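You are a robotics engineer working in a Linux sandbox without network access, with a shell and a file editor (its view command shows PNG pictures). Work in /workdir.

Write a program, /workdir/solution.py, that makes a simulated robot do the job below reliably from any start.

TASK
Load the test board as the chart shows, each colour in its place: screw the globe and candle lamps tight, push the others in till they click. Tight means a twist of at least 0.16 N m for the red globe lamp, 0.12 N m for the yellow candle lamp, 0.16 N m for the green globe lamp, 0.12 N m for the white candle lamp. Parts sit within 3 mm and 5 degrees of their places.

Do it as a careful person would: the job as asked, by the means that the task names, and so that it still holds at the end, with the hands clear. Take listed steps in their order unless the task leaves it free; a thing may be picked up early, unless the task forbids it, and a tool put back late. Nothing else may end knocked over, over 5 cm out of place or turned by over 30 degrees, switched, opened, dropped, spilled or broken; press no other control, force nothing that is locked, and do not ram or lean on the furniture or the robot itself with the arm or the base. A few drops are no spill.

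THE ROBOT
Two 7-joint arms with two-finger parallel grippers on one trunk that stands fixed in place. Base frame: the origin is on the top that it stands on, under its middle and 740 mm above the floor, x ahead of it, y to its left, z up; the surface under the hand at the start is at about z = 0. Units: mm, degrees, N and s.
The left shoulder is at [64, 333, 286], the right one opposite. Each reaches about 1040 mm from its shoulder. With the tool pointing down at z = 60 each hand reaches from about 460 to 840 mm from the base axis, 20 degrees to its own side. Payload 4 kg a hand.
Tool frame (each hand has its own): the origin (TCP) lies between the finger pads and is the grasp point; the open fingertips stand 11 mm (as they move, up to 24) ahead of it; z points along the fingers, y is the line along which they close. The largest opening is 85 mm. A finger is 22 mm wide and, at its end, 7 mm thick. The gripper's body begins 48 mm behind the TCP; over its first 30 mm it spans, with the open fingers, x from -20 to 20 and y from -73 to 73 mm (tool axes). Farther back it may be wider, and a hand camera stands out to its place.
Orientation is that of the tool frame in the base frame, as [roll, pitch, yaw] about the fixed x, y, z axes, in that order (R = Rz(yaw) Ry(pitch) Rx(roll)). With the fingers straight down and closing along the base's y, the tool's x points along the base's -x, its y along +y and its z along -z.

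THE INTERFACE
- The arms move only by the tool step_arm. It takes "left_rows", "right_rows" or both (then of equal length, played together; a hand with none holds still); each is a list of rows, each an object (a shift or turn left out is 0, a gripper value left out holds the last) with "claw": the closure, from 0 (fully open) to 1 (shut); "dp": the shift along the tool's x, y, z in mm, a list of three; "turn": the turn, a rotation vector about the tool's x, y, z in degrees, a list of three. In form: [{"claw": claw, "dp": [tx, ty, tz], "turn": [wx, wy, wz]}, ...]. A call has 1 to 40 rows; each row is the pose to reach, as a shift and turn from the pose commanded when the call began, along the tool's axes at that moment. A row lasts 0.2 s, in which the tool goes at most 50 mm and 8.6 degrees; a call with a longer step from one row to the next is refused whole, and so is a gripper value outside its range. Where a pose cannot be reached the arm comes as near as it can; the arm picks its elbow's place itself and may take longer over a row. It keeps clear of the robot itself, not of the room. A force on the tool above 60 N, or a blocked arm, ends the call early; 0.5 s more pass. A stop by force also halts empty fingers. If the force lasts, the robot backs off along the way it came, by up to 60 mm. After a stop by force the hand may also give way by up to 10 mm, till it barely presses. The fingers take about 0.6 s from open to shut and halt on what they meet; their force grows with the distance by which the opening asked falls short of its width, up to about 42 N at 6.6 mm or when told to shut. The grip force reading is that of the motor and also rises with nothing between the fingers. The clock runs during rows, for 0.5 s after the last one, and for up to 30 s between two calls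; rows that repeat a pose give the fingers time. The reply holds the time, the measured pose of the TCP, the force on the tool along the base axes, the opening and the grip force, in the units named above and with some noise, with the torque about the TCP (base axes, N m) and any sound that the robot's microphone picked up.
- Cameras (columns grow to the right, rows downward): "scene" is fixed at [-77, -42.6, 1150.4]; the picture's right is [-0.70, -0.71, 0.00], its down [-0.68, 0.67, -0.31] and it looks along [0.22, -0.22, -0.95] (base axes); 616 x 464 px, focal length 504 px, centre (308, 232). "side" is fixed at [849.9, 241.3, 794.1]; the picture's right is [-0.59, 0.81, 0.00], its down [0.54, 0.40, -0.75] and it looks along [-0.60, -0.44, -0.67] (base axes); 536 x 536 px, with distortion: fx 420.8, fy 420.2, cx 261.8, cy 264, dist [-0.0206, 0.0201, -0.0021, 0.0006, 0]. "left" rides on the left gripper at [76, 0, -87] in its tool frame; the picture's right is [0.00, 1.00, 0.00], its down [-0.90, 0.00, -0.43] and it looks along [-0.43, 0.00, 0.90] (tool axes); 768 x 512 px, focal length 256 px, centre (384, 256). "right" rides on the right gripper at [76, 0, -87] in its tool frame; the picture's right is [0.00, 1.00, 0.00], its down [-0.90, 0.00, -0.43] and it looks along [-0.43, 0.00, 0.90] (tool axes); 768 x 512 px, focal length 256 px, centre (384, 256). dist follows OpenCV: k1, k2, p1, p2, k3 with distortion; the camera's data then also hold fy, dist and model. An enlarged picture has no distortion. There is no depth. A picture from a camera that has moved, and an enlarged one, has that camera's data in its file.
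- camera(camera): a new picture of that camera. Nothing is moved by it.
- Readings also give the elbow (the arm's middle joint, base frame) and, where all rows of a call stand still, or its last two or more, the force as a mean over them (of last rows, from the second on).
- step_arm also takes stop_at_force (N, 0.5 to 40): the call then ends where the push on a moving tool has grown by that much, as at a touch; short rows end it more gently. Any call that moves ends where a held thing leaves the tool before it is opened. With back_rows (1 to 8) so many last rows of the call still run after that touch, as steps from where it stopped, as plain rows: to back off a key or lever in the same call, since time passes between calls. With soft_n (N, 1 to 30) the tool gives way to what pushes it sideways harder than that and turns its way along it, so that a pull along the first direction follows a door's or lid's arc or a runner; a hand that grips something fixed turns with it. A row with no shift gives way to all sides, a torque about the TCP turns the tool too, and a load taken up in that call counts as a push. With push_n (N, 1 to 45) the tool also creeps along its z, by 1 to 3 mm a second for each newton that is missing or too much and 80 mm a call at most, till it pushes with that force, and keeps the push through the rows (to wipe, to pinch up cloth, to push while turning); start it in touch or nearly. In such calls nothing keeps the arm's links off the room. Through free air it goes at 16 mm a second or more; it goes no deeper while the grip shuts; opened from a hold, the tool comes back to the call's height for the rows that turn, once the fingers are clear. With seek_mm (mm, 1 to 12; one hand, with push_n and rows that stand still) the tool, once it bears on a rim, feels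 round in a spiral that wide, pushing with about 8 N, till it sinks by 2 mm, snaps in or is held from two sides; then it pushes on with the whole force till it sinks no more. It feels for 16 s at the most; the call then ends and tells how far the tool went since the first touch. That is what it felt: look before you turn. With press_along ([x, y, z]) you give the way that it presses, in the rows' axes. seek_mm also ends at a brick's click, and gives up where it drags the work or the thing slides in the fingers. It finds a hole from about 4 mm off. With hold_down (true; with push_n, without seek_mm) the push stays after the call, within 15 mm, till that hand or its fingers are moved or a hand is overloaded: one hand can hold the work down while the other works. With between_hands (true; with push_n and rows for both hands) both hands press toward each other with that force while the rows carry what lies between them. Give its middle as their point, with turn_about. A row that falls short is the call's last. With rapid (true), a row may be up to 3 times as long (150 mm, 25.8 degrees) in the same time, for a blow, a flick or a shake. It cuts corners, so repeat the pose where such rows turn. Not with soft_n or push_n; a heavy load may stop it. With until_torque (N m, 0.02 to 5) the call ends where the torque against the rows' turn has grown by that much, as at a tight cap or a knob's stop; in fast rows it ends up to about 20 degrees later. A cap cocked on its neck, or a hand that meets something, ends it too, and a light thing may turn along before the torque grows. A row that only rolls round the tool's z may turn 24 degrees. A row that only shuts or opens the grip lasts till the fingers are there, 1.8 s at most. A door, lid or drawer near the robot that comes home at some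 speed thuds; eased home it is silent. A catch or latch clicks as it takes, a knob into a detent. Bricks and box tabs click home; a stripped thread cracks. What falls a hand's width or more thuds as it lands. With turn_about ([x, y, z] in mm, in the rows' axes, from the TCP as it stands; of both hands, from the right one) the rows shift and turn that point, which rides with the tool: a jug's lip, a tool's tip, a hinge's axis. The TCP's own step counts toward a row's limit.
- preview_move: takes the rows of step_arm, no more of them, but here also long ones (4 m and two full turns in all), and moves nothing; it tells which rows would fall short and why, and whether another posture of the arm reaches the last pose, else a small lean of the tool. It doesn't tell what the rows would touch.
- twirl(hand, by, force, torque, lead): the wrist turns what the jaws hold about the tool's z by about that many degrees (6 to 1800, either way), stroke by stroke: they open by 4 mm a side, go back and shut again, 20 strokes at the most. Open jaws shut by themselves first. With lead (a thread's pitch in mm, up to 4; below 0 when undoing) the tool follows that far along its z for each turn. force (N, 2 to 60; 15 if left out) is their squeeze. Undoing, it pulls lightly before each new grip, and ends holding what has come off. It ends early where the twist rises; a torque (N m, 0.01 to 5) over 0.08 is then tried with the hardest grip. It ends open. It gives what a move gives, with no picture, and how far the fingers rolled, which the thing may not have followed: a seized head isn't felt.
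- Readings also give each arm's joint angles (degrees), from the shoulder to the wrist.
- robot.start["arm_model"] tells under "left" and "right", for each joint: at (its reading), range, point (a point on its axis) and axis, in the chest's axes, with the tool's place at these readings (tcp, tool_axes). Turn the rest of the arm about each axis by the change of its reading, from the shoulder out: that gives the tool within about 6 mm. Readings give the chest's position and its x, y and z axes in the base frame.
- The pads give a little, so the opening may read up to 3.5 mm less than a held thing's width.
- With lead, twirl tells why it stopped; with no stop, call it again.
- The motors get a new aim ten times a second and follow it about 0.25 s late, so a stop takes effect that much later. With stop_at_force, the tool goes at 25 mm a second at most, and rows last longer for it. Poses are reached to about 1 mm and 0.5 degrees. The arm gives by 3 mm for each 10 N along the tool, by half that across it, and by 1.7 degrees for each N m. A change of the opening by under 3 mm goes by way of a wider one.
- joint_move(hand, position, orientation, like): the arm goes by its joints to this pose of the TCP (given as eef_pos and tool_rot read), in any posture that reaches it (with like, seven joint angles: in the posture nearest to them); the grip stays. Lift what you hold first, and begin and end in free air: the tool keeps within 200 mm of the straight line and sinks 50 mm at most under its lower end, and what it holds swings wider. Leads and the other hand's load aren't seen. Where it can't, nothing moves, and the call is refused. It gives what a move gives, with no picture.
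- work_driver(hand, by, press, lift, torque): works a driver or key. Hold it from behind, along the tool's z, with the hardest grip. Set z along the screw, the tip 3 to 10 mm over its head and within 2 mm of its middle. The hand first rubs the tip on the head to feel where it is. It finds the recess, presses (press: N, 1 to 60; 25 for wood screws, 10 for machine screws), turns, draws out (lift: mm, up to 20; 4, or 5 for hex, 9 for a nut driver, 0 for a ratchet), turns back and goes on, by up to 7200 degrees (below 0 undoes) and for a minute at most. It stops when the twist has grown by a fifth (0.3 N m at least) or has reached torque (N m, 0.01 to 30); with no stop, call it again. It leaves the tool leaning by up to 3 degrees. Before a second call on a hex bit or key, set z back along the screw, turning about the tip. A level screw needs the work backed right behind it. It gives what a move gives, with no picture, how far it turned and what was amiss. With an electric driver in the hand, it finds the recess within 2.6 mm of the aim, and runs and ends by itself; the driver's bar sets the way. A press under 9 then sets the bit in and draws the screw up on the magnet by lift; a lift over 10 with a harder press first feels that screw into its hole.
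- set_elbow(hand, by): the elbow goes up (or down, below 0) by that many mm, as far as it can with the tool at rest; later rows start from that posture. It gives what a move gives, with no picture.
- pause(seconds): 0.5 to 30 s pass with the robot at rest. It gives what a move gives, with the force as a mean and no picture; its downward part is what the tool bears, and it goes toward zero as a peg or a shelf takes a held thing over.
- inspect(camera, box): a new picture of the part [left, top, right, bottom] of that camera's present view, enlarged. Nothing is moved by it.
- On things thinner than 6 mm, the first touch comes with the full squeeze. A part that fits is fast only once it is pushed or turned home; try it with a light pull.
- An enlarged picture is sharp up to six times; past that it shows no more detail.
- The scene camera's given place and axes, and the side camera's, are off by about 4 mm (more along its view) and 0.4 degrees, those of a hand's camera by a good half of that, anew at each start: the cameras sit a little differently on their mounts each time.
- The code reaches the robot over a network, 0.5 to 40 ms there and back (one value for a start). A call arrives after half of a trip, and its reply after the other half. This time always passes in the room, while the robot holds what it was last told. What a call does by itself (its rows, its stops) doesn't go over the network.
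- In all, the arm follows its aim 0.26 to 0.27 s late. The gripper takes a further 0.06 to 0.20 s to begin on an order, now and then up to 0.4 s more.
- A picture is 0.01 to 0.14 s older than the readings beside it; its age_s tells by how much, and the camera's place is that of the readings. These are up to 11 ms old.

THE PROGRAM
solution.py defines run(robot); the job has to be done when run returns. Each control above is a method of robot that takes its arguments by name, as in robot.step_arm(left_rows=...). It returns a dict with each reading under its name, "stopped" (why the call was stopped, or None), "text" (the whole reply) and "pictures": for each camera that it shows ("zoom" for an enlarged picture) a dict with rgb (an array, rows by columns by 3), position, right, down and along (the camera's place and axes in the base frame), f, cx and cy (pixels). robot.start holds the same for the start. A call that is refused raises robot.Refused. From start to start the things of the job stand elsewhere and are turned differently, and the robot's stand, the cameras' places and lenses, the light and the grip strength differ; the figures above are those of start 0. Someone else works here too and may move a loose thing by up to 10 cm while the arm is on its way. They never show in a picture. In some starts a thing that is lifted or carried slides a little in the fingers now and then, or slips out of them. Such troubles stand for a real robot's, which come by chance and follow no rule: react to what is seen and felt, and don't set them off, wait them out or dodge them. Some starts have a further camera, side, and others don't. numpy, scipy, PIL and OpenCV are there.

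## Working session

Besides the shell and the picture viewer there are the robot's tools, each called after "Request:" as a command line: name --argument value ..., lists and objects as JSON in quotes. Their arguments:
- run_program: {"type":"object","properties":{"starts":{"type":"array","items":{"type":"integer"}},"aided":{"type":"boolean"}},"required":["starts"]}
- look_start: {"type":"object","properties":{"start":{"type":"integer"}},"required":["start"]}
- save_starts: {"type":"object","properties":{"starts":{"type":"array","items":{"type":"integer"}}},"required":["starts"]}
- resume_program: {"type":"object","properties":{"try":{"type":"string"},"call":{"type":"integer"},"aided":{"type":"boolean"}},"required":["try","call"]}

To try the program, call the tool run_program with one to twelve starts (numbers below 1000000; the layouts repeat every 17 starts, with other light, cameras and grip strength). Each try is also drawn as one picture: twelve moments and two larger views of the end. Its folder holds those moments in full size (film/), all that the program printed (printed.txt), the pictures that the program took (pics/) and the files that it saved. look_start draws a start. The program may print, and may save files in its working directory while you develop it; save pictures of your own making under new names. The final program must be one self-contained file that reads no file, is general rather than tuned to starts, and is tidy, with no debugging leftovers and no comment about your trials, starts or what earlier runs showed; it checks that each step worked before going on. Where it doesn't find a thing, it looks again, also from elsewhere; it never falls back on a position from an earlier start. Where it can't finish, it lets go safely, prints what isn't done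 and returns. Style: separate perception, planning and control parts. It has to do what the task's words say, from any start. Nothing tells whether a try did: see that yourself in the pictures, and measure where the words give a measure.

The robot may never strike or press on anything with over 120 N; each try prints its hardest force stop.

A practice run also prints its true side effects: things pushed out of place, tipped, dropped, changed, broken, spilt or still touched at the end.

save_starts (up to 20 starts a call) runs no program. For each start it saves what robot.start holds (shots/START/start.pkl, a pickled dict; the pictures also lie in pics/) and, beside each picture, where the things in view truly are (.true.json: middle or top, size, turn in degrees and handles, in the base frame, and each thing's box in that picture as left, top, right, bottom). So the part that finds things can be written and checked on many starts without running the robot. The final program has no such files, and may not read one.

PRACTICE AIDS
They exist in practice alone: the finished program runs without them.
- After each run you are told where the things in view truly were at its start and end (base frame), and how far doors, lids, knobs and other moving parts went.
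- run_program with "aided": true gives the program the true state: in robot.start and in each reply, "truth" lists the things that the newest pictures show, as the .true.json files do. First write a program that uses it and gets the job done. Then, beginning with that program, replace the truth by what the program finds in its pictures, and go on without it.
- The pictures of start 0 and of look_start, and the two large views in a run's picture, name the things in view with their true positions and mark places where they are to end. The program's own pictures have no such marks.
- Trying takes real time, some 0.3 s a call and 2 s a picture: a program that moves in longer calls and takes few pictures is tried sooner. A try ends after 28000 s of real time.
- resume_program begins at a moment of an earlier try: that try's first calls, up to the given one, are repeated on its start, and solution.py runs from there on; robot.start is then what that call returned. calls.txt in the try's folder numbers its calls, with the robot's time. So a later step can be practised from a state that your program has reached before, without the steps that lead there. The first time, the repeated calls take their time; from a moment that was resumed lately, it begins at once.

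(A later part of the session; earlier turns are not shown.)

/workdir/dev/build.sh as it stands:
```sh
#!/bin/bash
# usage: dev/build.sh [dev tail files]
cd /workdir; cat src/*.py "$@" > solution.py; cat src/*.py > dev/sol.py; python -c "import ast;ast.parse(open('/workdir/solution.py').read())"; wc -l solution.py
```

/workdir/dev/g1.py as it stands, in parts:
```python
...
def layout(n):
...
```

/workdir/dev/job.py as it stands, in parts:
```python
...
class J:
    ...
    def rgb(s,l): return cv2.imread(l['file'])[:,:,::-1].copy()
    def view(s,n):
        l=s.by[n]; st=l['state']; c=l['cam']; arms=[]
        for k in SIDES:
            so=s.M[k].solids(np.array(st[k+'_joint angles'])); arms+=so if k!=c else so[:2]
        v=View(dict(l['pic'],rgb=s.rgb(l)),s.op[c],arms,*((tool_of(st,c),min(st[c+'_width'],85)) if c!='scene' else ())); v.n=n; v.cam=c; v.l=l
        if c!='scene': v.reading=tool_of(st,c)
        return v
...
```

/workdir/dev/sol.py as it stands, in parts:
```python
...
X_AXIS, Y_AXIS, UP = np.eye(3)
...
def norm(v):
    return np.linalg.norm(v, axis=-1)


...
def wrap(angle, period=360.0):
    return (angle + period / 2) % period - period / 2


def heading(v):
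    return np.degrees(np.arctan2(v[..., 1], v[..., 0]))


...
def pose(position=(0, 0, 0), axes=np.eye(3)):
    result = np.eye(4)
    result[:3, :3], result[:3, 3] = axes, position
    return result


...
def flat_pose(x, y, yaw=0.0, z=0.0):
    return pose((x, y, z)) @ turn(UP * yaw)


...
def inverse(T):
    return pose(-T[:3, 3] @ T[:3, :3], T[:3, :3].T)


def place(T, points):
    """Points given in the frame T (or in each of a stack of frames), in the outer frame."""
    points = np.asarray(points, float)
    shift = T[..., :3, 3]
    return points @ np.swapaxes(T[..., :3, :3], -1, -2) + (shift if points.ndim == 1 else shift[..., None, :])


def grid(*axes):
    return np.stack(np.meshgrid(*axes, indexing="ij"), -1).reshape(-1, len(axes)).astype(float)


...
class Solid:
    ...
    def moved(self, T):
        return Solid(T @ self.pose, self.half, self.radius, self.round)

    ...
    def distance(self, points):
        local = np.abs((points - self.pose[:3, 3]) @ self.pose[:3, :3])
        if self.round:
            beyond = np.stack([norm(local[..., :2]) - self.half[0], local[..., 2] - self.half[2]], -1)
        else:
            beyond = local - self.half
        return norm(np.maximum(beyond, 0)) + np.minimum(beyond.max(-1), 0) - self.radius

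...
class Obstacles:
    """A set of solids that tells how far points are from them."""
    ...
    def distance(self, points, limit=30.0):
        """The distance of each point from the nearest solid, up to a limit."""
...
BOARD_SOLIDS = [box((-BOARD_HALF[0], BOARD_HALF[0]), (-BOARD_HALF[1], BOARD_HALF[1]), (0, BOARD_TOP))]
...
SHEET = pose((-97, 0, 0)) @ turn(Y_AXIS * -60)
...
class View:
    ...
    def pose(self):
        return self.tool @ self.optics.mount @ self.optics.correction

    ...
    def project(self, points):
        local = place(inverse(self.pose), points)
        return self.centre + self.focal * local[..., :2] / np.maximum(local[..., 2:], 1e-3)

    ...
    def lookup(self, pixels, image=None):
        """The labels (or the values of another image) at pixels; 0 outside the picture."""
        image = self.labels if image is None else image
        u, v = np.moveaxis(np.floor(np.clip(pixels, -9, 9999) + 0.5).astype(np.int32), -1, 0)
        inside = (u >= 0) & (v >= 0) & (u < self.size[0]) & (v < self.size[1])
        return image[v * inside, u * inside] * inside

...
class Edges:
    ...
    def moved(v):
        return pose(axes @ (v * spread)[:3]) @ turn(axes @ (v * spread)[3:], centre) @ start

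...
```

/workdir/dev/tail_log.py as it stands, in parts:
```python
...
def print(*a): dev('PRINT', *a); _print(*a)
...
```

```bash
cd /workdir && cat src/24_fit.py src/26_lamps.py src/28_measure.py; cat dev/job.py; ls runs
```

```text
# ======================================================================================
# Perception: measuring by edges
# ======================================================================================

MOUNT_SHIFT, MOUNT_TURN = 2.0, 0.3      # about how far a camera sits off its given pose
DOUBTFUL, LIKELY, SURE, CERTAIN = 0.22, 0.4, 0.65, 0.95     # merits of a lamp's pose
POOR_FIT = 0.16                                 # share of an outline that lies on edges
ABSENT = -0.3                                   # how well a view suits a lamp that is not there
CLEAR_PLUG = 4.5                                # by how much the best turn of a plug outdoes the others


@dataclass(eq=False)
class Edges:
    """Points of a model's outline in one view, and where along their normals the picture has its edges."""
    view: View
    points: np.ndarray
    normals: np.ndarray
    found: np.ndarray       # pixels
    strength: np.ndarray    # 0 where no edge was found, up to 1
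    pixel_size: float

    def misses(self, T):
        """How far the outline of the model in a pose lies from the edges, in mm."""
        return ((self.view.project(place(T, self.points)) - self.found) * self.normals).sum(-1) * self.pixel_size

    def agreement(self, T):
        """For each point, from 0 to 1: whether the outline of the model in a pose lies on an edge."""
        return self.strength * np.exp(-(self.misses(T) / (0.5 + 0.5 * self.pixel_size)) ** 2)

    def residuals(self, T):
        misses = self.misses(T) / (0.2 + 0.35 * self.pixel_size)
        return 0.4 * self.strength * misses / (1 + 0.25 * misses ** 2) ** 0.25


def find_edges(view, T, points, normals, reach, rate):
    """Searches across an outline, up to a reach in mm. rate(step in tone, label inside, label outside) is 0 to 1."""
    pixel_size = view.pixel_size(place(T, points.mean(0)))
    pace = float(np.clip(0.15 / pixel_size, 0.5, 1.5))
    half = int(max(reach / pixel_size, 1.5) / pace) + 4
    offsets = np.arange(-half, half + 1) * pace
    pixels = view.project(place(T, points))
    lines = pixels[:, None] + offsets[:, None] * normals[:, None]
    aside = normals[:, None, ::-1] * (1, -1) * pace * 1.5
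    tones = sum(view.tones(lines + k * aside) for k in (-1, 0, 1)) / 3
    steps = -4.0 * ndimage.gaussian_filter1d(tones, 1.6, axis=1, order=1, mode="nearest")
    size = norm(steps)
    peaks = (size >= np.roll(size, 1, 1)) & (size > np.roll(size, -1, 1)) & (np.abs(offsets) <= (half - 3) * pace)
    apart = max(2.0, 4 * pace) * normals[:, None]
    ratings = peaks * rate(steps, view.lookup(lines - apart), view.lookup(lines + apart))
    best = (ratings * np.exp(-0.7 * (offsets / offsets[-4]) ** 2)).argmax(1).clip(1, 2 * half - 1)
    rows = np.arange(len(points))
    before, at, after = (size[rows, best + k] for k in (-1, 0, 1))
    shift = offsets[best] + pace * np.clip(0.5 * (before - after) / np.minimum(before - 2 * at + after, -1e-9), -1, 1)
    return Edges(view, points, normals, pixels + shift[:, None] * normals, ratings[rows, best], pixel_size)


def in_sight(view, points, obstacles, margin=2.0):
    """Whether points lie in the picture with nothing in front of them."""
    pixels = view.project(points)
    around = pixels[:, None] + (3 + margin / view.pixel_size(points.mean(0))) * grid((-1, 1), (-1, 1))
    seen = (view.lookup(around) > 0).all(1)
    if seen.any():
        seen[seen] = ~obstacles.hides(view.eye, points[seen] + 2.5 * unit(view.eye - points[seen]))
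    return seen


def socket_edges(view, board, obstacles, reach):
    """The far edges and the sides of the sockets' tops; in steep views their near edges too."""
    points, outward = (np.vstack(parts) for parts in zip(*map(socket_rim, range(len(SOCKETS)))))
    placed = place(board, points)
    sight = unit(placed - view.eye)
    seen = in_sight(view, placed, obstacles) & (sight[:, 2] < -0.6)
    if seen.sum() < 40:
        return None
    points, outward, placed = points[seen], outward[seen] @ board[:3, :3].T, placed[seen]
    along = unit(view.project(placed + np.cross(UP, outward)) - view.project(placed))
    normals = along[:, ::-1] * (1, -1)
    normals *= np.sign((normals * (view.project(placed + outward) - view.project(placed))).sum(1, keepdims=True))
    edges = find_edges(view, board, points, normals, reach,
                       lambda step, inside, outside: np.tanh(np.maximum(step[..., 0] - 0.02, 0) / 0.12))
    wall = np.maximum(-(sight[seen] * outward).sum(1), 0) * 20 / edges.pixel_size
    edges.strength *= np.where((wall > 0.5) & (wall < 6), 0.2, 1.0)
    return edges


def calibrate(world, views):
    """Fits the board's pose, and how each camera sits on its mount, to the edges of the sockets."""
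    cameras = list({view.optics: None for view in views})
    start, obstacles = world.board, Obstacles(world.solids(board=False))
    tops = Pattern(SOCKET_TOPS)

    def apply(values):
        for optics, v in zip(cameras, values[3:].reshape(-1, 6)):
            optics.correction = pose(v[:3] * MOUNT_SHIFT) @ turn(v[3:] * MOUNT_TURN)
        return start @ flat_pose(*values[:3])

    values = np.r_[np.zeros(3), np.ravel([np.r_[c.correction[:3, 3] / MOUNT_SHIFT, turn_vector(c.correction) / MOUNT_TURN]
                                          for c in cameras])]
    boards = [climb(lambda some: tops.score([view], some), start, (4, 4, 0, 0, 0, 0.3), rounds=5)[1] for view in views]
    for reach in (3.0, 2.0, 1.2, 1.0):
        edges = [e for view, board in zip(views, boards) if (e := socket_edges(view, board, obstacles, reach))]

        def residuals(v):
            board = apply(v)
            return np.concatenate([v[:3] / 50, v[3:]] + [e.residuals(board) for e in edges])

        values = least_squares(residuals, values, max_nfev=10).x
        boards = [apply(values)] * len(views)
    world.board = boards[0]
    return edges


def lamp_edges(view, lamp, T, obstacles, reach):
    """The edges along the outline of a lamp and between its pieces of different finish."""
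    hulls = []
    for piece in lamp.kind.pieces:
        pixels = view.project(place(T, piece.corners))
        order = cv2.convexHull(pixels.astype(np.float32), returnPoints=False)[:, 0]
        order = np.append(order, order[0])
        sides = np.diff(pixels[order], axis=0)
        hulls.append((piece, order, pixels[order], norm(sides), unit(sides)[:, ::-1] * (1, -1)))
    pixel_size, eye_height = view.pixel_size(place(T, lamp.kind.heart)), place(inverse(T), view.eye)[2]
    found = []
    for piece, order, pixels, lengths, normals in hulls:
        ends = np.r_[0, np.cumsum(lengths)]
        along = np.arange(0, ends[-1], max(1.5 / pixel_size, 2.0))
        points = np.column_stack([np.interp(along, ends, c) for c in piece.corners[order].T])
        outward = normals[np.searchsorted(ends, along, "right") - 1]
        beyond = view.project(place(T, points)) + outward * 0.4 / pixel_size
        shown = np.ones(len(points), bool)
        for other, _, rim, _, rim_normals in hulls:
            low, high = other.corners[:, 2].min(), other.corners[:, 2].max()
            in_front = eye_height > low if low > piece.corners[0, 2] else eye_height < high
            if other is not piece and (in_front or other.finish == piece.finish):
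                shown &= (beyond @ rim_normals.T - (rim[:-1] * rim_normals).sum(1)).max(1) > 0
        table = suits(piece.finish, lamp.colour)
        found.append((points[shown], outward[shown], np.tile(table, (shown.sum(), 1))))
    points, normals, tables = (np.vstack(parts) for parts in zip(*found))
    seen = in_sight(view, place(T, points), obstacles, 0.5)
    if seen.sum() < 12:
        return None
    rows, tables = np.arange(seen.sum())[:, None], tables[seen]

    def rate(step, inside, outside):
        plausible = np.clip(0.6 + 0.55 * tables[rows, inside], 0, 1) * np.where(tables[rows, outside] == 1, 0.45, 1)
        return np.tanh(np.maximum(norm(step) - 0.025, 0) / 0.1) * plausible * (outside > 0) * (inside > 0)

    return find_edges(view, T, points[seen], normals[seen], reach, rate)


def fit_lamp(lamp, views, start, obstacles, spread, reaches=(6, 4, 2.5, 1.5, 1), axes=np.eye(3)):
    """Fits a lamp's outline to its edges. The spread tells how far the start may be off, along and about
    some axes, at the lamp's heart. Returns (share of the outline that lies on an edge, pose)."""
    centre, values, edges = place(start, lamp.kind.heart), np.zeros(6), []

    def moved(v):
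        return pose(axes @ (v * spread)[:3]) @ turn(axes @ (v * spread)[3:], centre) @ start

    for reach in reaches:
        edges = [e for view in views if (e := lamp_edges(view, lamp, moved(values), obstacles, reach))]
        if not edges:
            return 0.0, start

        def residuals(v):
            T = moved(v)
            return np.concatenate([v] + [e.residuals(T) for e in edges])

        values = least_squares(residuals, values, max_nfev=6).x
    T = moved(values)
    return np.concatenate([e.agreement(T) for e in edges]).mean(), T


def visible_labels(lamp, T, view, obstacles):
    """(finish, label) at points on the side of a lamp that faces a camera; none if half of it is out of sight."""
    points, normals, finishes = lamp.kind.surface
    points = place(T, points)
    facing = (normals @ T[:3, :3].T * unit(view.eye - points)).sum(1) > 0.35
    seen = facing & in_sight(view, points, obstacles, 0.5)
    return list(zip(finishes[seen], view.lookup(view.project(points[seen])))) if seen.sum() > 0.5 * facing.sum() else []


def colour_lead(lamp, T, views, obstacles):
    """How much better views suit a lamp's own colour than its twin's: from about -1.5 to 1.5."""
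    lead = suits("own", lamp.colour) - suits("own", TWIN[lamp.colour])
    votes = [lead[label] for view in views for finish, label in visible_labels(lamp, T, view, obstacles) if finish == "own"]
    return sum(votes) / (len(votes) + 5)


def obstacles_around(world, lamp):
    return Obstacles(world.solids(without=[lamp]) + world.columns)


class LampSearch:
    """Finds the pose of a lamp in some views: coarsely by their labels, then finely by their edges."""

    def __init__(self, world, lamp, views):
        self.world, self.lamp, self.kind, self.images = world, lamp, lamp.kind, {}
        others = [place(other.pose, piece.corners) for other in world.lamps
                  if other is not lamp and other.pose is not None for piece in other.kind.pieces]
        for view in views:
            if view.marked is None:
                view.marked = mark_known(view, world)
            self.images[view] = view.marked * ((view.marked == LABEL["mat"]) | ~view.stencil(others, 2.0))
        self.obstacles = obstacles_around(world, lamp)
        self.tables = np.array([suits(finish, lamp.colour) for finish in self.kind.surface[2]])

    def best_views(self, point, count=6):
        views = [view for view, image in self.images.items() if view.lookup(view.project(point[None]), image)[0]]
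        return sorted(views, key=lambda view: view.pixel_size(point))[:count]

    def match(self, poses, views):
        """The lamp's area in the pictures, weighted by how well the labels suit it."""
        points, normals, _ = self.kind.surface
        points, total, count = place(poses, points), 0.0, 1.0
        for view in views:
            labels = view.lookup(view.project(points), self.images[view])
            towards = np.einsum("nij,ni->nj", poses[:, :3, :3], unit(view.eye - points[:, 0]))
            total += 4 * (self.tables[np.arange(len(normals)), labels] * np.maximum(towards @ normals.T, 0)).mean(1)
            count += (labels > 0).mean(1)
        return total / count - 0.05 * np.maximum(-points[..., 2].min(1), 0)

    def seeds(self, centre, reach):
        """Points at which several views show the lamp's colour."""
        if centre is None:
            xs, ys = spaced(*BENCH_X, 7), self.world.board[1, 3] + spaced(-BENCH_HALF_WIDTH, BENCH_HALF_WIDTH, 7)
        else:
            xs, ys = (c + spaced(-reach, reach, 5) for c in centre[:2])
        zs = np.arange(9, 90, 13)
        cells = grid(xs, ys, zs)
        table = np.maximum(suits("own", self.lamp.colour), -0.4)
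        labels = np.array([view.lookup(view.project(cells), image) for view, image in self.images.items()])
        votes = table[labels].sum(0) / ((labels > 0).sum(0) + 1.5)
        around = ndimage.gaussian_filter(votes.reshape(len(xs), len(ys), len(zs)), (1.5, 1.5, 0.7)).ravel()
        cells, votes = cells[votes > 0.12], (votes + 0.5 * around)[votes > 0.12]
        return cells[distinct(cells, votes, 15, 6 if self.lamp.colour in HUES else 30)]

    def guesses(self, seeds):
        """A few likely standing poses and a few likely other ones, with the lamp's heart near a seed."""
        rolls = (0, 90) if self.kind is TUBE else (0,)
        turns = np.array([turn(UP * yaw) @ turn(Y_AXIS * tilt) @ turn(UP * roll)
                          for tilt in (0, 35, 60, 80, 100, 125) for yaw in range(0, 360, 24) for roll in rolls])
        poses = np.tile(turns, (len(seeds), 1, 1, 1))
        poses[..., :3, 3] = seeds[:, None] - turns[:, :3, :3] @ self.kind.heart
        poses[:, turns[:, 2, 2] > 0.99, 2, 3] = 2.0
        poses[..., 2, 3] -= np.minimum(place(poses, self.kind.surface[0])[..., 2].min(-1), 0)
        scores = np.concatenate([self.match(some, self.best_views(seed) or self.images) for seed, some in zip(seeds, poses)])
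        poses = poses.reshape(-1, 4, 4)
        ends, standing = np.hstack([poses[:, :3, 3], place(poses, UP * self.kind.length)]), poses[:, 2, 2] > 0.99
        seat = raised(self.world.seat(self.lamp), 3)
        return ([seat] * bool(norm(seeds - place(seat, self.kind.heart)).min() < 30)
                + [poses[group][i] for group, count in ((standing, 3), (~standing, 5))
                   for i in distinct(ends[group], scores[group], 0.5 * self.kind.length, count)])

    def refine(self, guess):
        """Returns (merit, pose) for the best pose near a guess. The merit of a true pose is about 1."""
        views, leans = self.best_views(place(guess, self.kind.heart)), guess[2, 2] < 0.99
        if len(views) < 2:
            return 0.0, guess
        T = climb(lambda poses: self.match(poses, views), guess, (4, 4, 3, 10 * leans, 10 * leans, 12),
                  self.kind.heart, rounds=4)[1]
        fit, T = fit_lamp(self.lamp, views, T, self.obstacles, (5, 5, 5, 15 * leans, 15 * leans, 15))
        points = place(T, self.kind.surface[0])
        gap = min(self.obstacles.distance(points).min(), points[:, 2].min())
        gap *= norm(T[:3, 3] - self.world.seat(self.lamp)[:3, 3]) > 12
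        unlikely = 0.03 * max(-4 - gap, gap - 5, 0) + 0.06 * leans + 0.3 / len(views)
        unlikely += np.clip(0.1 - colour_lead(self.lamp, T, views, self.obstacles), 0, 0.8)
        return fit + 0.7 * self.match(T[None], views)[0] - unlikely, straightened(T, self.kind.heart)

    def find(self, centre=None, reach=130.0):
        """Returns (merit, pose) for the best pose anywhere on the bench, or near a point."""
        best, seeds = (0.0, None), self.seeds(centre, reach)
        for guess in [self.lamp.pose] * (self.lamp.pose is not None) + (self.guesses(seeds) if len(seeds) else []):
            best = max(best, self.refine(guess), key=first)
            if best[0] > CERTAIN:
                break
        return best


def well_seen(view, points):
    """Whether a view shows points clearly, from near enough and from above."""
    around = view.project(points)[:, None] + 15 / view.pixel_size(points.mean(0)) * grid((-1, 1), (-1, 1))
    steep = angle_between(view.eye - points, UP) < 58
    return (view.lookup(around) > 0).all(1) & steep & (place(inverse(view.pose), points)[:, 2] < 600)


def presence(world, lamp, view):
    """How well a view shows a lamp where it is thought to be: about 1 if it is there, below 0 if not,
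    and 0 if that place is out of sight."""
    labels = visible_labels(lamp, lamp.pose, view, obstacles_around(world, lamp))
    return np.mean([suits(finish, lamp.colour)[label] for finish, label in labels] or [0.0])


def measure_lamp(world, lamp, views):
    """Refines the pose of a lamp on the bench from close views. Returns (quality of the fit, pose).
    The quality is no better than what the newest view shows."""
    obstacles, leans = obstacles_around(world, lamp), 12.0 * (not stands(lamp.pose))
    roll = 0.0 if lamp.kind.lead else 1.0 if lamp.kind.plug_top else 15.0
    quality, T = fit_lamp(lamp, views, lamp.pose, obstacles, (4, 4, 3, leans, leans, roll), axes=lamp.pose[:3, :3])
    newest = lamp_edges(views[-1], lamp, T, obstacles, 1.0)
    return min(quality, 1.5 * newest.agreement(T).mean()) if newest else quality, straightened(T, lamp.kind.heart)


def plug_points(lamp):
    points = lamp.kind.surface[0]
    return place(lamp.pose, points[(points[:, 2] > 3) & (points[:, 2] < lamp.kind.plug_top)][:12])


def find_plug(lamp, T, views, obstacles):
    """Turns a round lamp about its axis until its plug fits the views. Returns (how clear that is, pose)."""
    def score(S):
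        edges = [e for view in views if (e := lamp_edges(view, lamp, S, obstacles, 0.8))]
        return sum((e.agreement(S) - 0.3)[e.points[:, 2] < lamp.kind.plug_top].sum() for e in edges)

    yaws = np.arange(0, 180, 7.5)
    scores = ndimage.gaussian_filter1d([score(T @ turn(UP * yaw)) for yaw in yaws], 0.7, mode="wrap")
    best = yaws[scores.argmax()]
    T = fit_lamp(lamp, views, T @ turn(UP * best), obstacles, (0.3, 0.3, 0.3, 0, 0, 10), (1, 0.8, 0.8), T[:3, :3])[1]
    return scores.max() - scores[np.abs(wrap(yaws - best, 180)) > 25].max(), T


def measure_held(world, lamp, view, held):
    """Refines the pose of a held lamp in the tool's frame. Returns (quality of the fit, pose).
    The lamp is taken to have slid or swung between the pads only if the view clearly says so."""
    obstacles, T, axes = Obstacles(world.solids(without=[lamp])), view.tool @ held, view.tool[:3, :3]
    ways = [(0.05, UP)] + [(0.09, axes[:, 2])] * bool(axes[2, 2] > -0.95)
    starts = [(doubt, pose(way * slide) @ T) for doubt, way in ways for slide in (-12, -9, -6, -3, 3, 6, 9, 12)]
    starts += [(0.12, turn(axes[:, 1] * angle, view.tool[:3, 3]) @ T) for angle in (-14, -9, -4, 4, 9, 14)]
    fits = []
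    for doubt, start in [(0.0, T)] + starts:
        spread, reaches = ((0.7, 0.3, 1, 0.5, 1, 0.7), (2, 1)) if doubt else ((0.5, 0.3, 0.5, 0.5, 0.7, 0.7), (1.5, 1, 1))
        quality, S = fit_lamp(lamp, [view], start, obstacles, spread, reaches, axes)
        edges = lamp_edges(view, lamp, S, obstacles, 1.0)
        fits.append((len(edges.points) if edges else 0, doubt, quality, S))
    most = max(map(first, fits)) + 30
    _, _, quality, S = max(fits, key=lambda fit: (fit[2] - POOR_FIT) * fit[0] / most - 0.8 * fit[1])
    return quality, inverse(view.tool) @ S


def stands_there(world, lamp, view):
    """Whether a view shows a lamp in its socket upright and as deep as it is thought to be."""
    obstacles = obstacles_around(world, lamp)
    there, _ = fit_lamp(lamp, [view], lamp.pose, obstacles, (0.5, 0.5, 0.7, 0.7, 0.7, 3), (1.5, 1, 1))
    quality, T = fit_lamp(lamp, [view], lamp.pose, obstacles, (0.5, 0.5, 6, 1.5, 1.5, 3))
    if there > max(0.85 * quality, POOR_FIT):
        return True
    return quality > POOR_FIT and norm(T[:3, 3] - lamp.pose[:3, 3]) < 4.5 and angle_between(T[:3, 2], UP) < 4


from data import *
from sol import *
import sol, os
np.set_printoptions(precision=1,suppress=True,linewidth=200)
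class J:
    def __init__(s,run):
        s.dir=f'/workdir/runs/{run}'; s.D=D=pickle.load(open(s.dir+'/job.pkl','rb')); s.log=D['log']; s.by={l['n']:l for l in s.log}
        s.M={k:ArmModel(D['start'],k) for k in SIDES}; s.w=w=World([s.M[k].column for k in SIDES]); w.board,w.chart,w.crate,w.carriers=D['world']
        s.op={k:Optics(**{'mount':HAND_CAMERA if k!='scene' else camera_pose([l for l in s.log if l['cam']=='scene'][0]['pic']),**v}) for k,v in D['optics'].items()}; s.L={l.colour:l for l in w.lamps}
        for l,f in zip(s.log,[f for f in sorted(glob.glob(s.dir+'/pics/*.png'),key=lambda f:int(os.path.basename(f).split('_')[0])) if '/000_' not in f]): l['file']=f
        for l in w.lamps: l.socket=D['sockets'][l.colour]
    def rgb(s,l): return cv2.imread(l['file'])[:,:,::-1].copy()
    def view(s,n):
        l=s.by[n]; st=l['state']; c=l['cam']; arms=[]
        for k in SIDES:
            so=s.M[k].solids(np.array(st[k+'_joint angles'])); arms+=so if k!=c else so[:2]
        v=View(dict(l['pic'],rgb=s.rgb(l)),s.op[c],arms,*((tool_of(st,c),min(st[c+'_width'],85)) if c!='scene' else ())); v.n=n; v.cam=c; v.l=l
        if c!='scene': v.reading=tool_of(st,c)
        return v
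    def at(s,n):
        for l in s.w.lamps: l.pose=s.by[n]['lamps'][l.colour]
    def truth(s,n,col):
        for t in s.by[n]['state'].get('truth',[]):
            if t['name'].startswith(col) and t['name'].endswith('lamp'): return t
    def true_pose(s,n,col):
        t=s.truth(n,col); k=s.L[col].kind
        return t and flat_pose(*t['centre'][:2],t['yaw'],t['foot_top_z'][0])
def crop_on(v,lamp,T,draw=True,size=384,edges=None,pad=8):
    px=v.project(place(T,lamp.kind.corners)); c=(px.min(0)+px.max(0))/2; k=size/(np.ptp(px,axis=0).max()+2*pad/v.pixel_size(T[:3,3]))
    M=np.array([[k,0,size/2-k*c[0]],[0,k,size/2-k*c[1]]]); a=cv2.warpAffine(v.rgb,M,(size,size),flags=cv2.INTER_CUBIC)
    if draw:
        for pc in lamp.kind.pieces:
            h=cv2.convexHull((((v.project(place(T,pc.corners))-c)*k+size/2)*16).astype(np.int32)); cv2.polylines(a,[h],True,(255,0,255),1,cv2.LINE_AA,4)
    if edges:
        for p,w in zip(edges.found,edges.strength):
            q=((p-c)*k+size/2).round().astype(int); cv2.circle(a,tuple(map(int,q)),1,(255,255,0) if w>.3 else (255,0,0),-1)
    return a
002_start0
004_start0
005_start0
006_start0
007_start0
008_start1
008_start3
008_start5
008_start6
009_start1
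009_start11
009_start12
009_start14
009_start15
009_start16
009_start3
009_start4
009_start5
009_start6
009_start8
009_start9
010_start0
011_start1
011_start11
011_start16
011_start4
012_start16
013_start18
013_start19
013_start20
013_start22
013_start23
013_start24
013_start25
013_start26
013_start29
013_start30
013_start31
013_start32
```

```bash
cd /workdir/dev && cat data.py | head -40; cat g1.py; cat tr.py; cat two.sh
```

```text
import sys; sys.path.insert(0,'/workdir/dev')
import pickle,glob,json,re,time
import numpy as np, cv2
from vw import sheet
def load(run):
    return pickle.load(open(f'/workdir/runs/{run}/log.pkl','rb'))
def runs(n): return sorted([p.split('/')[-2] for p in glob.glob(f'/workdir/runs/{n}_start*/log.pkl')],key=lambda s:int(s.split('start')[1]))
def truth(D):
    T={}
    for l in D['log']:
        for t in l['state'].get('truth',[]):
            k=t['name'].split()[0] if t['name'].endswith('lamp') else t['name']+(str(t['centre'][1]) if 'carrier' in t['name'] else '')
            T[k]=t
    return T
def proj(p,X):
    d=np.atleast_2d(X)-p['position']; z=d@p['along']
    return np.c_[p['cx']+p['f']*(d@p['right'])/z,p['cy']+p['f']*(d@p['down'])/z],z
from scipy.spatial.transform import Rotation as Rot
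def tool_of(st,s):
    import sol
    return sol.pose(st[s+'_eef_pos'],Rot.from_euler('xyz',st[s+'_tool_rot'],degrees=True).as_matrix())
def views_of(D,filt=lambda l:True):
    import sol
    op={c:sol.Optics(sol.HAND_CAMERA if c!='scene' else sol.camera_pose([l for l in D['log'] if l['cam']=='scene'][0]['pic'])) for c in('left','right','scene')}; models={s:sol.ArmModel(D['start'],s) for s in sol.SIDES}
    for c in op: op[c].balance([l['pic']['rgb'] for l in D['log'] if l['cam']==c and l['box'] is None][:3])
    V=[]
    for l in D['log']:
        if not filt(l): continue
        st=l['state']; c=l['cam']; arms=[]
        for s in sol.SIDES:
            so=models[s].solids(np.array(st[s+'_joint angles'])); arms+=so if s!=c else so[:2]
        v=sol.View(l['pic'],op[c],arms,*((tool_of(st,c),st[c+'_width']) if c!='scene' else ()))
        v.tag=l['tag']; v.cam=c; V.append(v)
    return V
PAL=np.array([(60,40,60),(128,128,128),(255,255,255),(0,0,0),(255,0,0),(255,140,0),(255,255,0),(0,255,0),(0,90,60),(0,230,255),(0,0,255),(150,0,220),(255,150,200),(90,70,20)],np.uint8)
def draw_lamp(im,view,lamp,T,col=(255,255,0)):
    import sol
    for pc in lamp.kind.pieces:
        h=cv2.convexHull((view.project(sol.place(T,pc.corners))*16).astype(np.int32)); cv2.polylines(im,[h],True,col,1,cv2.LINE_AA,4)
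def lamp_err(lamp,T,t):
from data import *
from sol import *
import sol
np.set_printoptions(precision=0,suppress=True,linewidth=200)
def layout(n):
    st=pickle.load(open(f'/workdir/shots/{n}/start.pkl','rb')); T={}
    for j in glob.glob(f'/workdir/shots/{n}/**/*.true.json',recursive=True):
        d=json.load(open(j)); d=d if isinstance(d,list) else d.get('things',d)
        for t in d: T[t['name'].split()[0] if t['name'].endswith('lamp') else t['name']+(str(t['centre'][1]) if 'carrier' in t['name'] else '')]=t
    if glob.glob(f'/workdir/runs/009_start{n}/log.pkl'): T.update(truth(load(f'009_start{n}')))
    M={s:ArmModel(st,s) for s in SIDES}; w=World([M[s].column for s in SIDES])
    fp=lambda t:flat_pose(*t['centre'][:2],t['yaw']+90)
    for k,t in T.items():
        if 'crate' in k: w.crate=fp(t)
        if 'chart' in k: w.chart=fp(t)
        if 'carrier' in k: w.carriers.append(fp(t))
    w.board=flat_pose(286.9,w.crate[1,3]+460 if w.crate is not None else round(np.mean([c[1,3] for c in w.carriers])/50)*50)
    sock=dict(zip('black pink blue purple orange teal red yellow green white'.split(),range(10)))
    for l in w.lamps:
        l.socket=sock[l.colour]; t=T.get(l.colour)
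        if t and not t.get('tilt'): l.pose=flat_pose(*t['centre'][:2],t['yaw'],t['foot_top_z'][0])
    for l in w.lamps:
        if l.pose is None and l.colour in T:
            fn=f'/workdir/runs/009_start{n}/lying.pkl'
            if not glob.glob(fn):
                import p6; D,_,V,w2=p6.setup(f'009_start{n}')
                for a,b in zip(w2.lamps,w.lamps): a.pose=b.pose
                P=LampSearch(w2,w2.lamps[w.lamps.index(l)],V).find(np.array(T[l.colour]['centre']),50)[1]; pickle.dump(P,open(fn,'wb'))
            l.pose=pickle.load(open(fn,'rb'))
    return st,M,w
def home(st,M,w,s): return plan_parking(w,M[s])
def routers(M,w,l,H): return {s:Router(w,M[s],M[o].solids(H[o].joints),[l],l.socket) for s,o in (SIDES,SIDES[::-1])}
def try_plan(st,M,w,l,H):
    return plan_transfer(w,l,routers(M,w,l,H),H,likely_side(M,[l.pose[:3,3],w.seat(l)[:3,3]],None))
if __name__=='__main__':
  for n in sys.argv[1:]:
    st,M,w=layout(n); H={s:home(st,M,w,s) for s in SIDES}; o=f'{n} by{w.board[1,3]:.0f}'; t=time.time()
    for l in sorted(w.lamps,key=lambda l:(not l.kind.lead,l.pose is None or l.pose[2,2]>.97)):
        if l.pose is None: o+=f' {l.colour[:3]}?'; continue
        o+=f' {l.colour[:3]}'+('*' if l.pose[2,2]<.97 else '')
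        for k in range(3):
            tr=try_plan(st,M,w,l,H)
            o+=':'+(f'{tr.side[0]}{tr.grip.lean:.0f}c{tr.cost:.1f}' if tr else f'FAIL{l.pose[:3,3]}')
            if not tr or tr.into_socket: break
            l.pose=tr.target; o+=f'->{l.pose[:2,3]}T{angle_between(l.pose[:3,2],UP):.0f}'
        l.pose=w.seat(l)
    print(o,'%.0fs'%(time.time()-t),flush=True)
"tr.py RUN: changes of the true places of lamps that are not held"
from job import *
for run in sys.argv[1:]:
    j=J(run); last={}; o=[]
    for l in j.log:
        for t in l['state'].get('truth',[]):
            if not t['name'].endswith('lamp'): continue
            c=t['name'].split()[0]; p=np.array(t['centre'])
            if l['held'] and l['held'][0]==c: last.pop(c,None); continue
            if c in last and norm(p-last[c][0])>4 and not l['tag'].startswith('confirm'):
                s=l['cam'] if l['cam'] in SIDES else 'left'
                o.append(f"  {last[c][2]}->{l['n']} {l['tag']} {c} {last[c][0]} t{last[c][1]} -> {p} t{t['tilt']}  hand {np.array(l['state'][s+'_eef_pos'])}")
            last[c]=(p,t['tilt'],l['n'])
    print(run); print('\n'.join(o))
#!/bin/bash
cd /workdir; dev/build.sh >/dev/null; cd dev; export OMP_NUM_THREADS=1 OPENBLAS_NUM_THREADS=1
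s=$1; shift; a=(); b=(); i=0; for x in "$@"; do if ((i%2)); then b+=($x); else a+=($x); fi; i=$((i+1)); done
python $s "${a[@]}" > ../v/o1.txt 2>&1 & python $s "${b[@]}" > ../v/o2.txt 2>&1; wait; cat ../v/o1.txt ../v/o2.txt
```

```bash
cd /workdir/dev && cat > q1.py <<'E'
import re,glob,numpy as np
# hover quality against examine quality
rows=[]
for f in sorted(glob.glob('/workdir/runs/013_*/dev.txt')):
    tag='';ex={}
    for l in open(f):
        m=re.search(r'>> (\w+)',l)
        if m: tag=m[1]; k=0
        m=re.search(r'measure_lamp (\w+) (\d+) q ([\d.]+).*tilt ([\d.]+) yaw.*ERR\((\d+)\) \[([^\]]*)\]',l)
        if m:
            q=float(m[3]); e=np.linalg.norm(np.array(m[6].split(),float))
            if tag=='examine': ex[m[1]]=q
            elif tag=='pick': k+=1; rows.append((q/ex.get(m[1],1),q,ex.get(m[1]),k,m[1],float(m[4]),round(e,1),f.split('/')[3]))
rows.sort()
for r in rows[:22]: print(r)
print(len(rows), np.percentile([r[1] for r in rows],[1,5,25,50]))
E
python q1.py
```

```text
(0.02777777777777778, 0.01, 0.36, 2, 'green', 0.0, np.float64(114.3), '013_start18')
(0.05, 0.03, 0.6, 1, 'red', 0.0, np.float64(55.6), '013_start30')
(0.36363636363636365, 0.16, 0.44, 1, 'pink', 0.0, np.float64(1.7), '013_start19')
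(0.5616438356164384, 0.41, 0.73, 1, 'purple', 0.0, np.float64(0.9), '013_start25')
(0.6027397260273972, 0.44, 0.73, 2, 'white', 0.0, np.float64(0.2), '013_start26')
(0.6111111111111112, 0.22, 0.36, 1, 'green', 0.0, np.float64(34.6), '013_start18')
(0.653061224489796, 0.32, 0.49, 2, 'white', 0.0, np.float64(0.9), '013_start19')
(0.6904761904761905, 0.29, 0.42, 1, 'black', 0.0, np.float64(4.2), '013_start30')
(0.7027027027027027, 0.52, 0.74, 2, 'white', 0.0, np.float64(1.2), '013_start32')
(0.7076923076923077, 0.46, 0.65, 2, 'white', 0.0, np.float64(0.9), '013_start25')
(0.7123287671232877, 0.52, 0.73, 2, 'purple', 0.0, np.float64(0.7), '013_start25')
(0.7142857142857143, 0.55, 0.77, 2, 'yellow', 0.0, np.float64(0.6), '013_start24')
(0.7297297297297298, 0.54, 0.74, 2, 'yellow', 0.0, np.float64(1.1), '013_start22')
(0.736842105263158, 0.56, 0.76, 2, 'yellow', 0.0, np.float64(0.8), '013_start19')
(0.761904761904762, 0.32, 0.42, 2, 'black', 0.0, np.float64(4.3), '013_start30')
(0.7894736842105264, 0.45, 0.57, 2, 'red', 0.0, np.float64(0.2), '013_start20')
(0.7974683544303797, 0.63, 0.79, 2, 'black', 0.0, np.float64(0.7), '013_start23')
(0.803030303030303, 0.53, 0.66, 2, 'teal', 0.0, np.float64(0.3), '013_start23')
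(0.8088235294117647, 0.55, 0.68, 2, 'yellow', 0.0, np.float64(1.2), '013_start25')
(0.8166666666666667, 0.49, 0.6, 2, 'red', 0.0, np.float64(1.0), '013_start18')
(0.8194444444444444, 0.59, 0.72, 2, 'yellow', 0.0, np.float64(0.5), '013_start30')
(0.82, 0.41, 0.5, 2, 'green', 0.0, np.float64(1.2), '013_start24')
249 [0.1888 0.394  0.49   0.58  ]
```

```bash
cd /workdir/dev && ./build.sh >/dev/null; cat > q2.py <<'E'
from g1 import *
for n in range(17):
    st,M,w=layout(n)
    for l in w.lamps:
        if l.pose is not None and l.pose[2,2]<.97:
            B=inverse(w.board)@l.pose
            d=Obstacles(s.moved(w.board) for s in BOARD_SOLIDS).distance(l.points,200).min()
            print(n,l.colour,'tip',B[:3,3],'top',place(B,UP*l.kind.length),'gap to board %.0f'%d, 'chart',w.chart[:2,3]-w.board[:2,3])
E
python q2.py; cat > q3.py <<'E'
from job import *
# did any fixture move, and how well was the chart known
for run in sorted(glob.glob('/workdir/runs/013_*')):
    j=J(run.split('/')[-1]); S={}
    for l in j.log:
        for t in l['state'].get('truth',[]):
            if not t['name'].endswith('lamp'): S.setdefault(t['name'],set()).add((*np.round(t['centre'][:2]).tolist(),round(t['yaw'])))
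    c=[v for k,v in S.items() if 'chart' in k][0]; c=list(c)[0]
    print(run[-2:],{k:len(v) for k,v in S.items()},'chart err',j.w.chart[:2,3]-c[:2],round(wrap(heading(j.w.chart[:3,0])-c[2]-90),1))
E
python q3.py
```

```text
1 pink tip [   7. -216.   10.] top [   6. -170.   44.] gap to board 2 chart [286.  12.]
3 green tip [  1. 280.  10.] top [-33. 202.  31.] gap to board 16 chart [288. -80.]
4 white tip [ -51. -318.   22.] top [-144. -301.   14.] gap to board 106 chart [293. -58.]
5 black tip [124. 131.   8.] top [158.  36.   7.] gap to board 36 chart [286.  -1.]
9 red tip [  46. -235.   13.] top [  54. -160.   59.] gap to board 0 chart [265. 105.]
11 teal tip [ -69. -206.   22.] top [ -67. -306.   10.] gap to board 19 chart [294. -23.]
12 red tip [-103.   26.   11.] top [-189.   26.   31.] gap to board 24 chart [269.  42.]
14 black tip [ 58. 423.   6.] top [ 50. 523.   9.] gap to board 200 chart [297. -61.]
15 green tip [ 93. 245.  11.] top [179. 246.  30.] gap to board 50 chart [249. -84.]
16 blue tip [  15. -338.   10.] top [ -16. -370.   26.] gap to board 155 chart [298. -82.]
18 {'lamp carrier': 2, 'loading chart': 1, 'parts crate': 1} chart err [0.4 0.5] -0.2
19 {'loading chart': 1, 'parts crate': 1, 'lamp carrier': 2} chart err [-1.5  1.6] 0.4
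20 {'lamp carrier': 2, 'parts crate': 1, 'loading chart': 1} chart err [-2.5 -1.7] -0.0
22 {'loading chart': 1, 'lamp carrier': 2, 'parts crate': 1} chart err [-4.2 -1. ] -0.0
23 {'lamp carrier': 2, 'loading chart': 1, 'parts crate': 1} chart err [-7.9  3.9] 0.7
24 {'loading chart': 1, 'parts crate': 1, 'lamp carrier': 2} chart err [-0.8  0.7] 0.6
25 {'loading chart': 1, 'lamp carrier': 2, 'parts crate': 1} chart err [-0.8  2.1] -0.1
26 {'loading chart': 1, 'lamp carrier': 2, 'parts crate': 1} chart err [-1.3 -0.2] 0.9
29 {'loading chart': 1, 'lamp carrier': 2, 'parts crate': 1} chart err [-5.1 -3. ] -1.6
30 {'loading chart': 1, 'lamp carrier': 2, 'parts crate': 1} chart err [-2.5  3.3] -0.4
31 {'loading chart': 1, 'lamp carrier': 2, 'parts crate': 1} chart err [-2.2 -1.1] -0.3
32 {'loading chart': 1, 'parts crate': 1, 'lamp carrier': 2} chart err [-5.2 -0.5] -0.2
```

```bash
cd /workdir/dev && cat > q4.py <<'E'
from job import *
j=J(sys.argv[1]); ims=[]
c=[t for l in j.log for t in l['state'].get('truth',[]) if 'chart' in t['name']][0]; print(c)
T=flat_pose(*c['centre'][:2],c['yaw']+90)@SHEET
for l in j.log[:20]:
    if not l['tag'].startswith(('survey','board','read')): continue
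    v=j.view(l['n']); P=place(T,[(7.5,-210,0),(304.5,-210,0),(304.5,210,0),(7.5,210,0)]); px=v.project(P)
    if (v.lookup(v.project(place(T,grid([10,100],[-180,0,180],[0]))))>0).sum()<3: continue
    a=cv2.resize(v.rgb,(768,512)) if l['cam']=='scene' else v.rgb.copy()
    if l['cam']!='scene': cv2.polylines(a,[(px*16).astype(np.int32)],True,(255,0,255),1,cv2.LINE_AA,4); ims.append(a); print(l['n'],l['tag'])
ims=(ims+[ims[0]*0]*4)[:4]
cv2.imwrite('/workdir/v/a.png',np.vstack([np.hstack(ims[:2]),np.hstack(ims[2:4])])[:,:,::-1])
E
python q4.py 013_start23
```

```text
{'name': 'loading chart', 'centre': [573.0, -244.0, 133.0], 'size': [420.0, 193.0, 265.0], 'yaw': -86.0, 'tilt': 0, 'foot_top_z': [0.0, 265.0]}
2 survey
3 survey
10 survey
12 survey
14 survey
16 survey
19 survey
```

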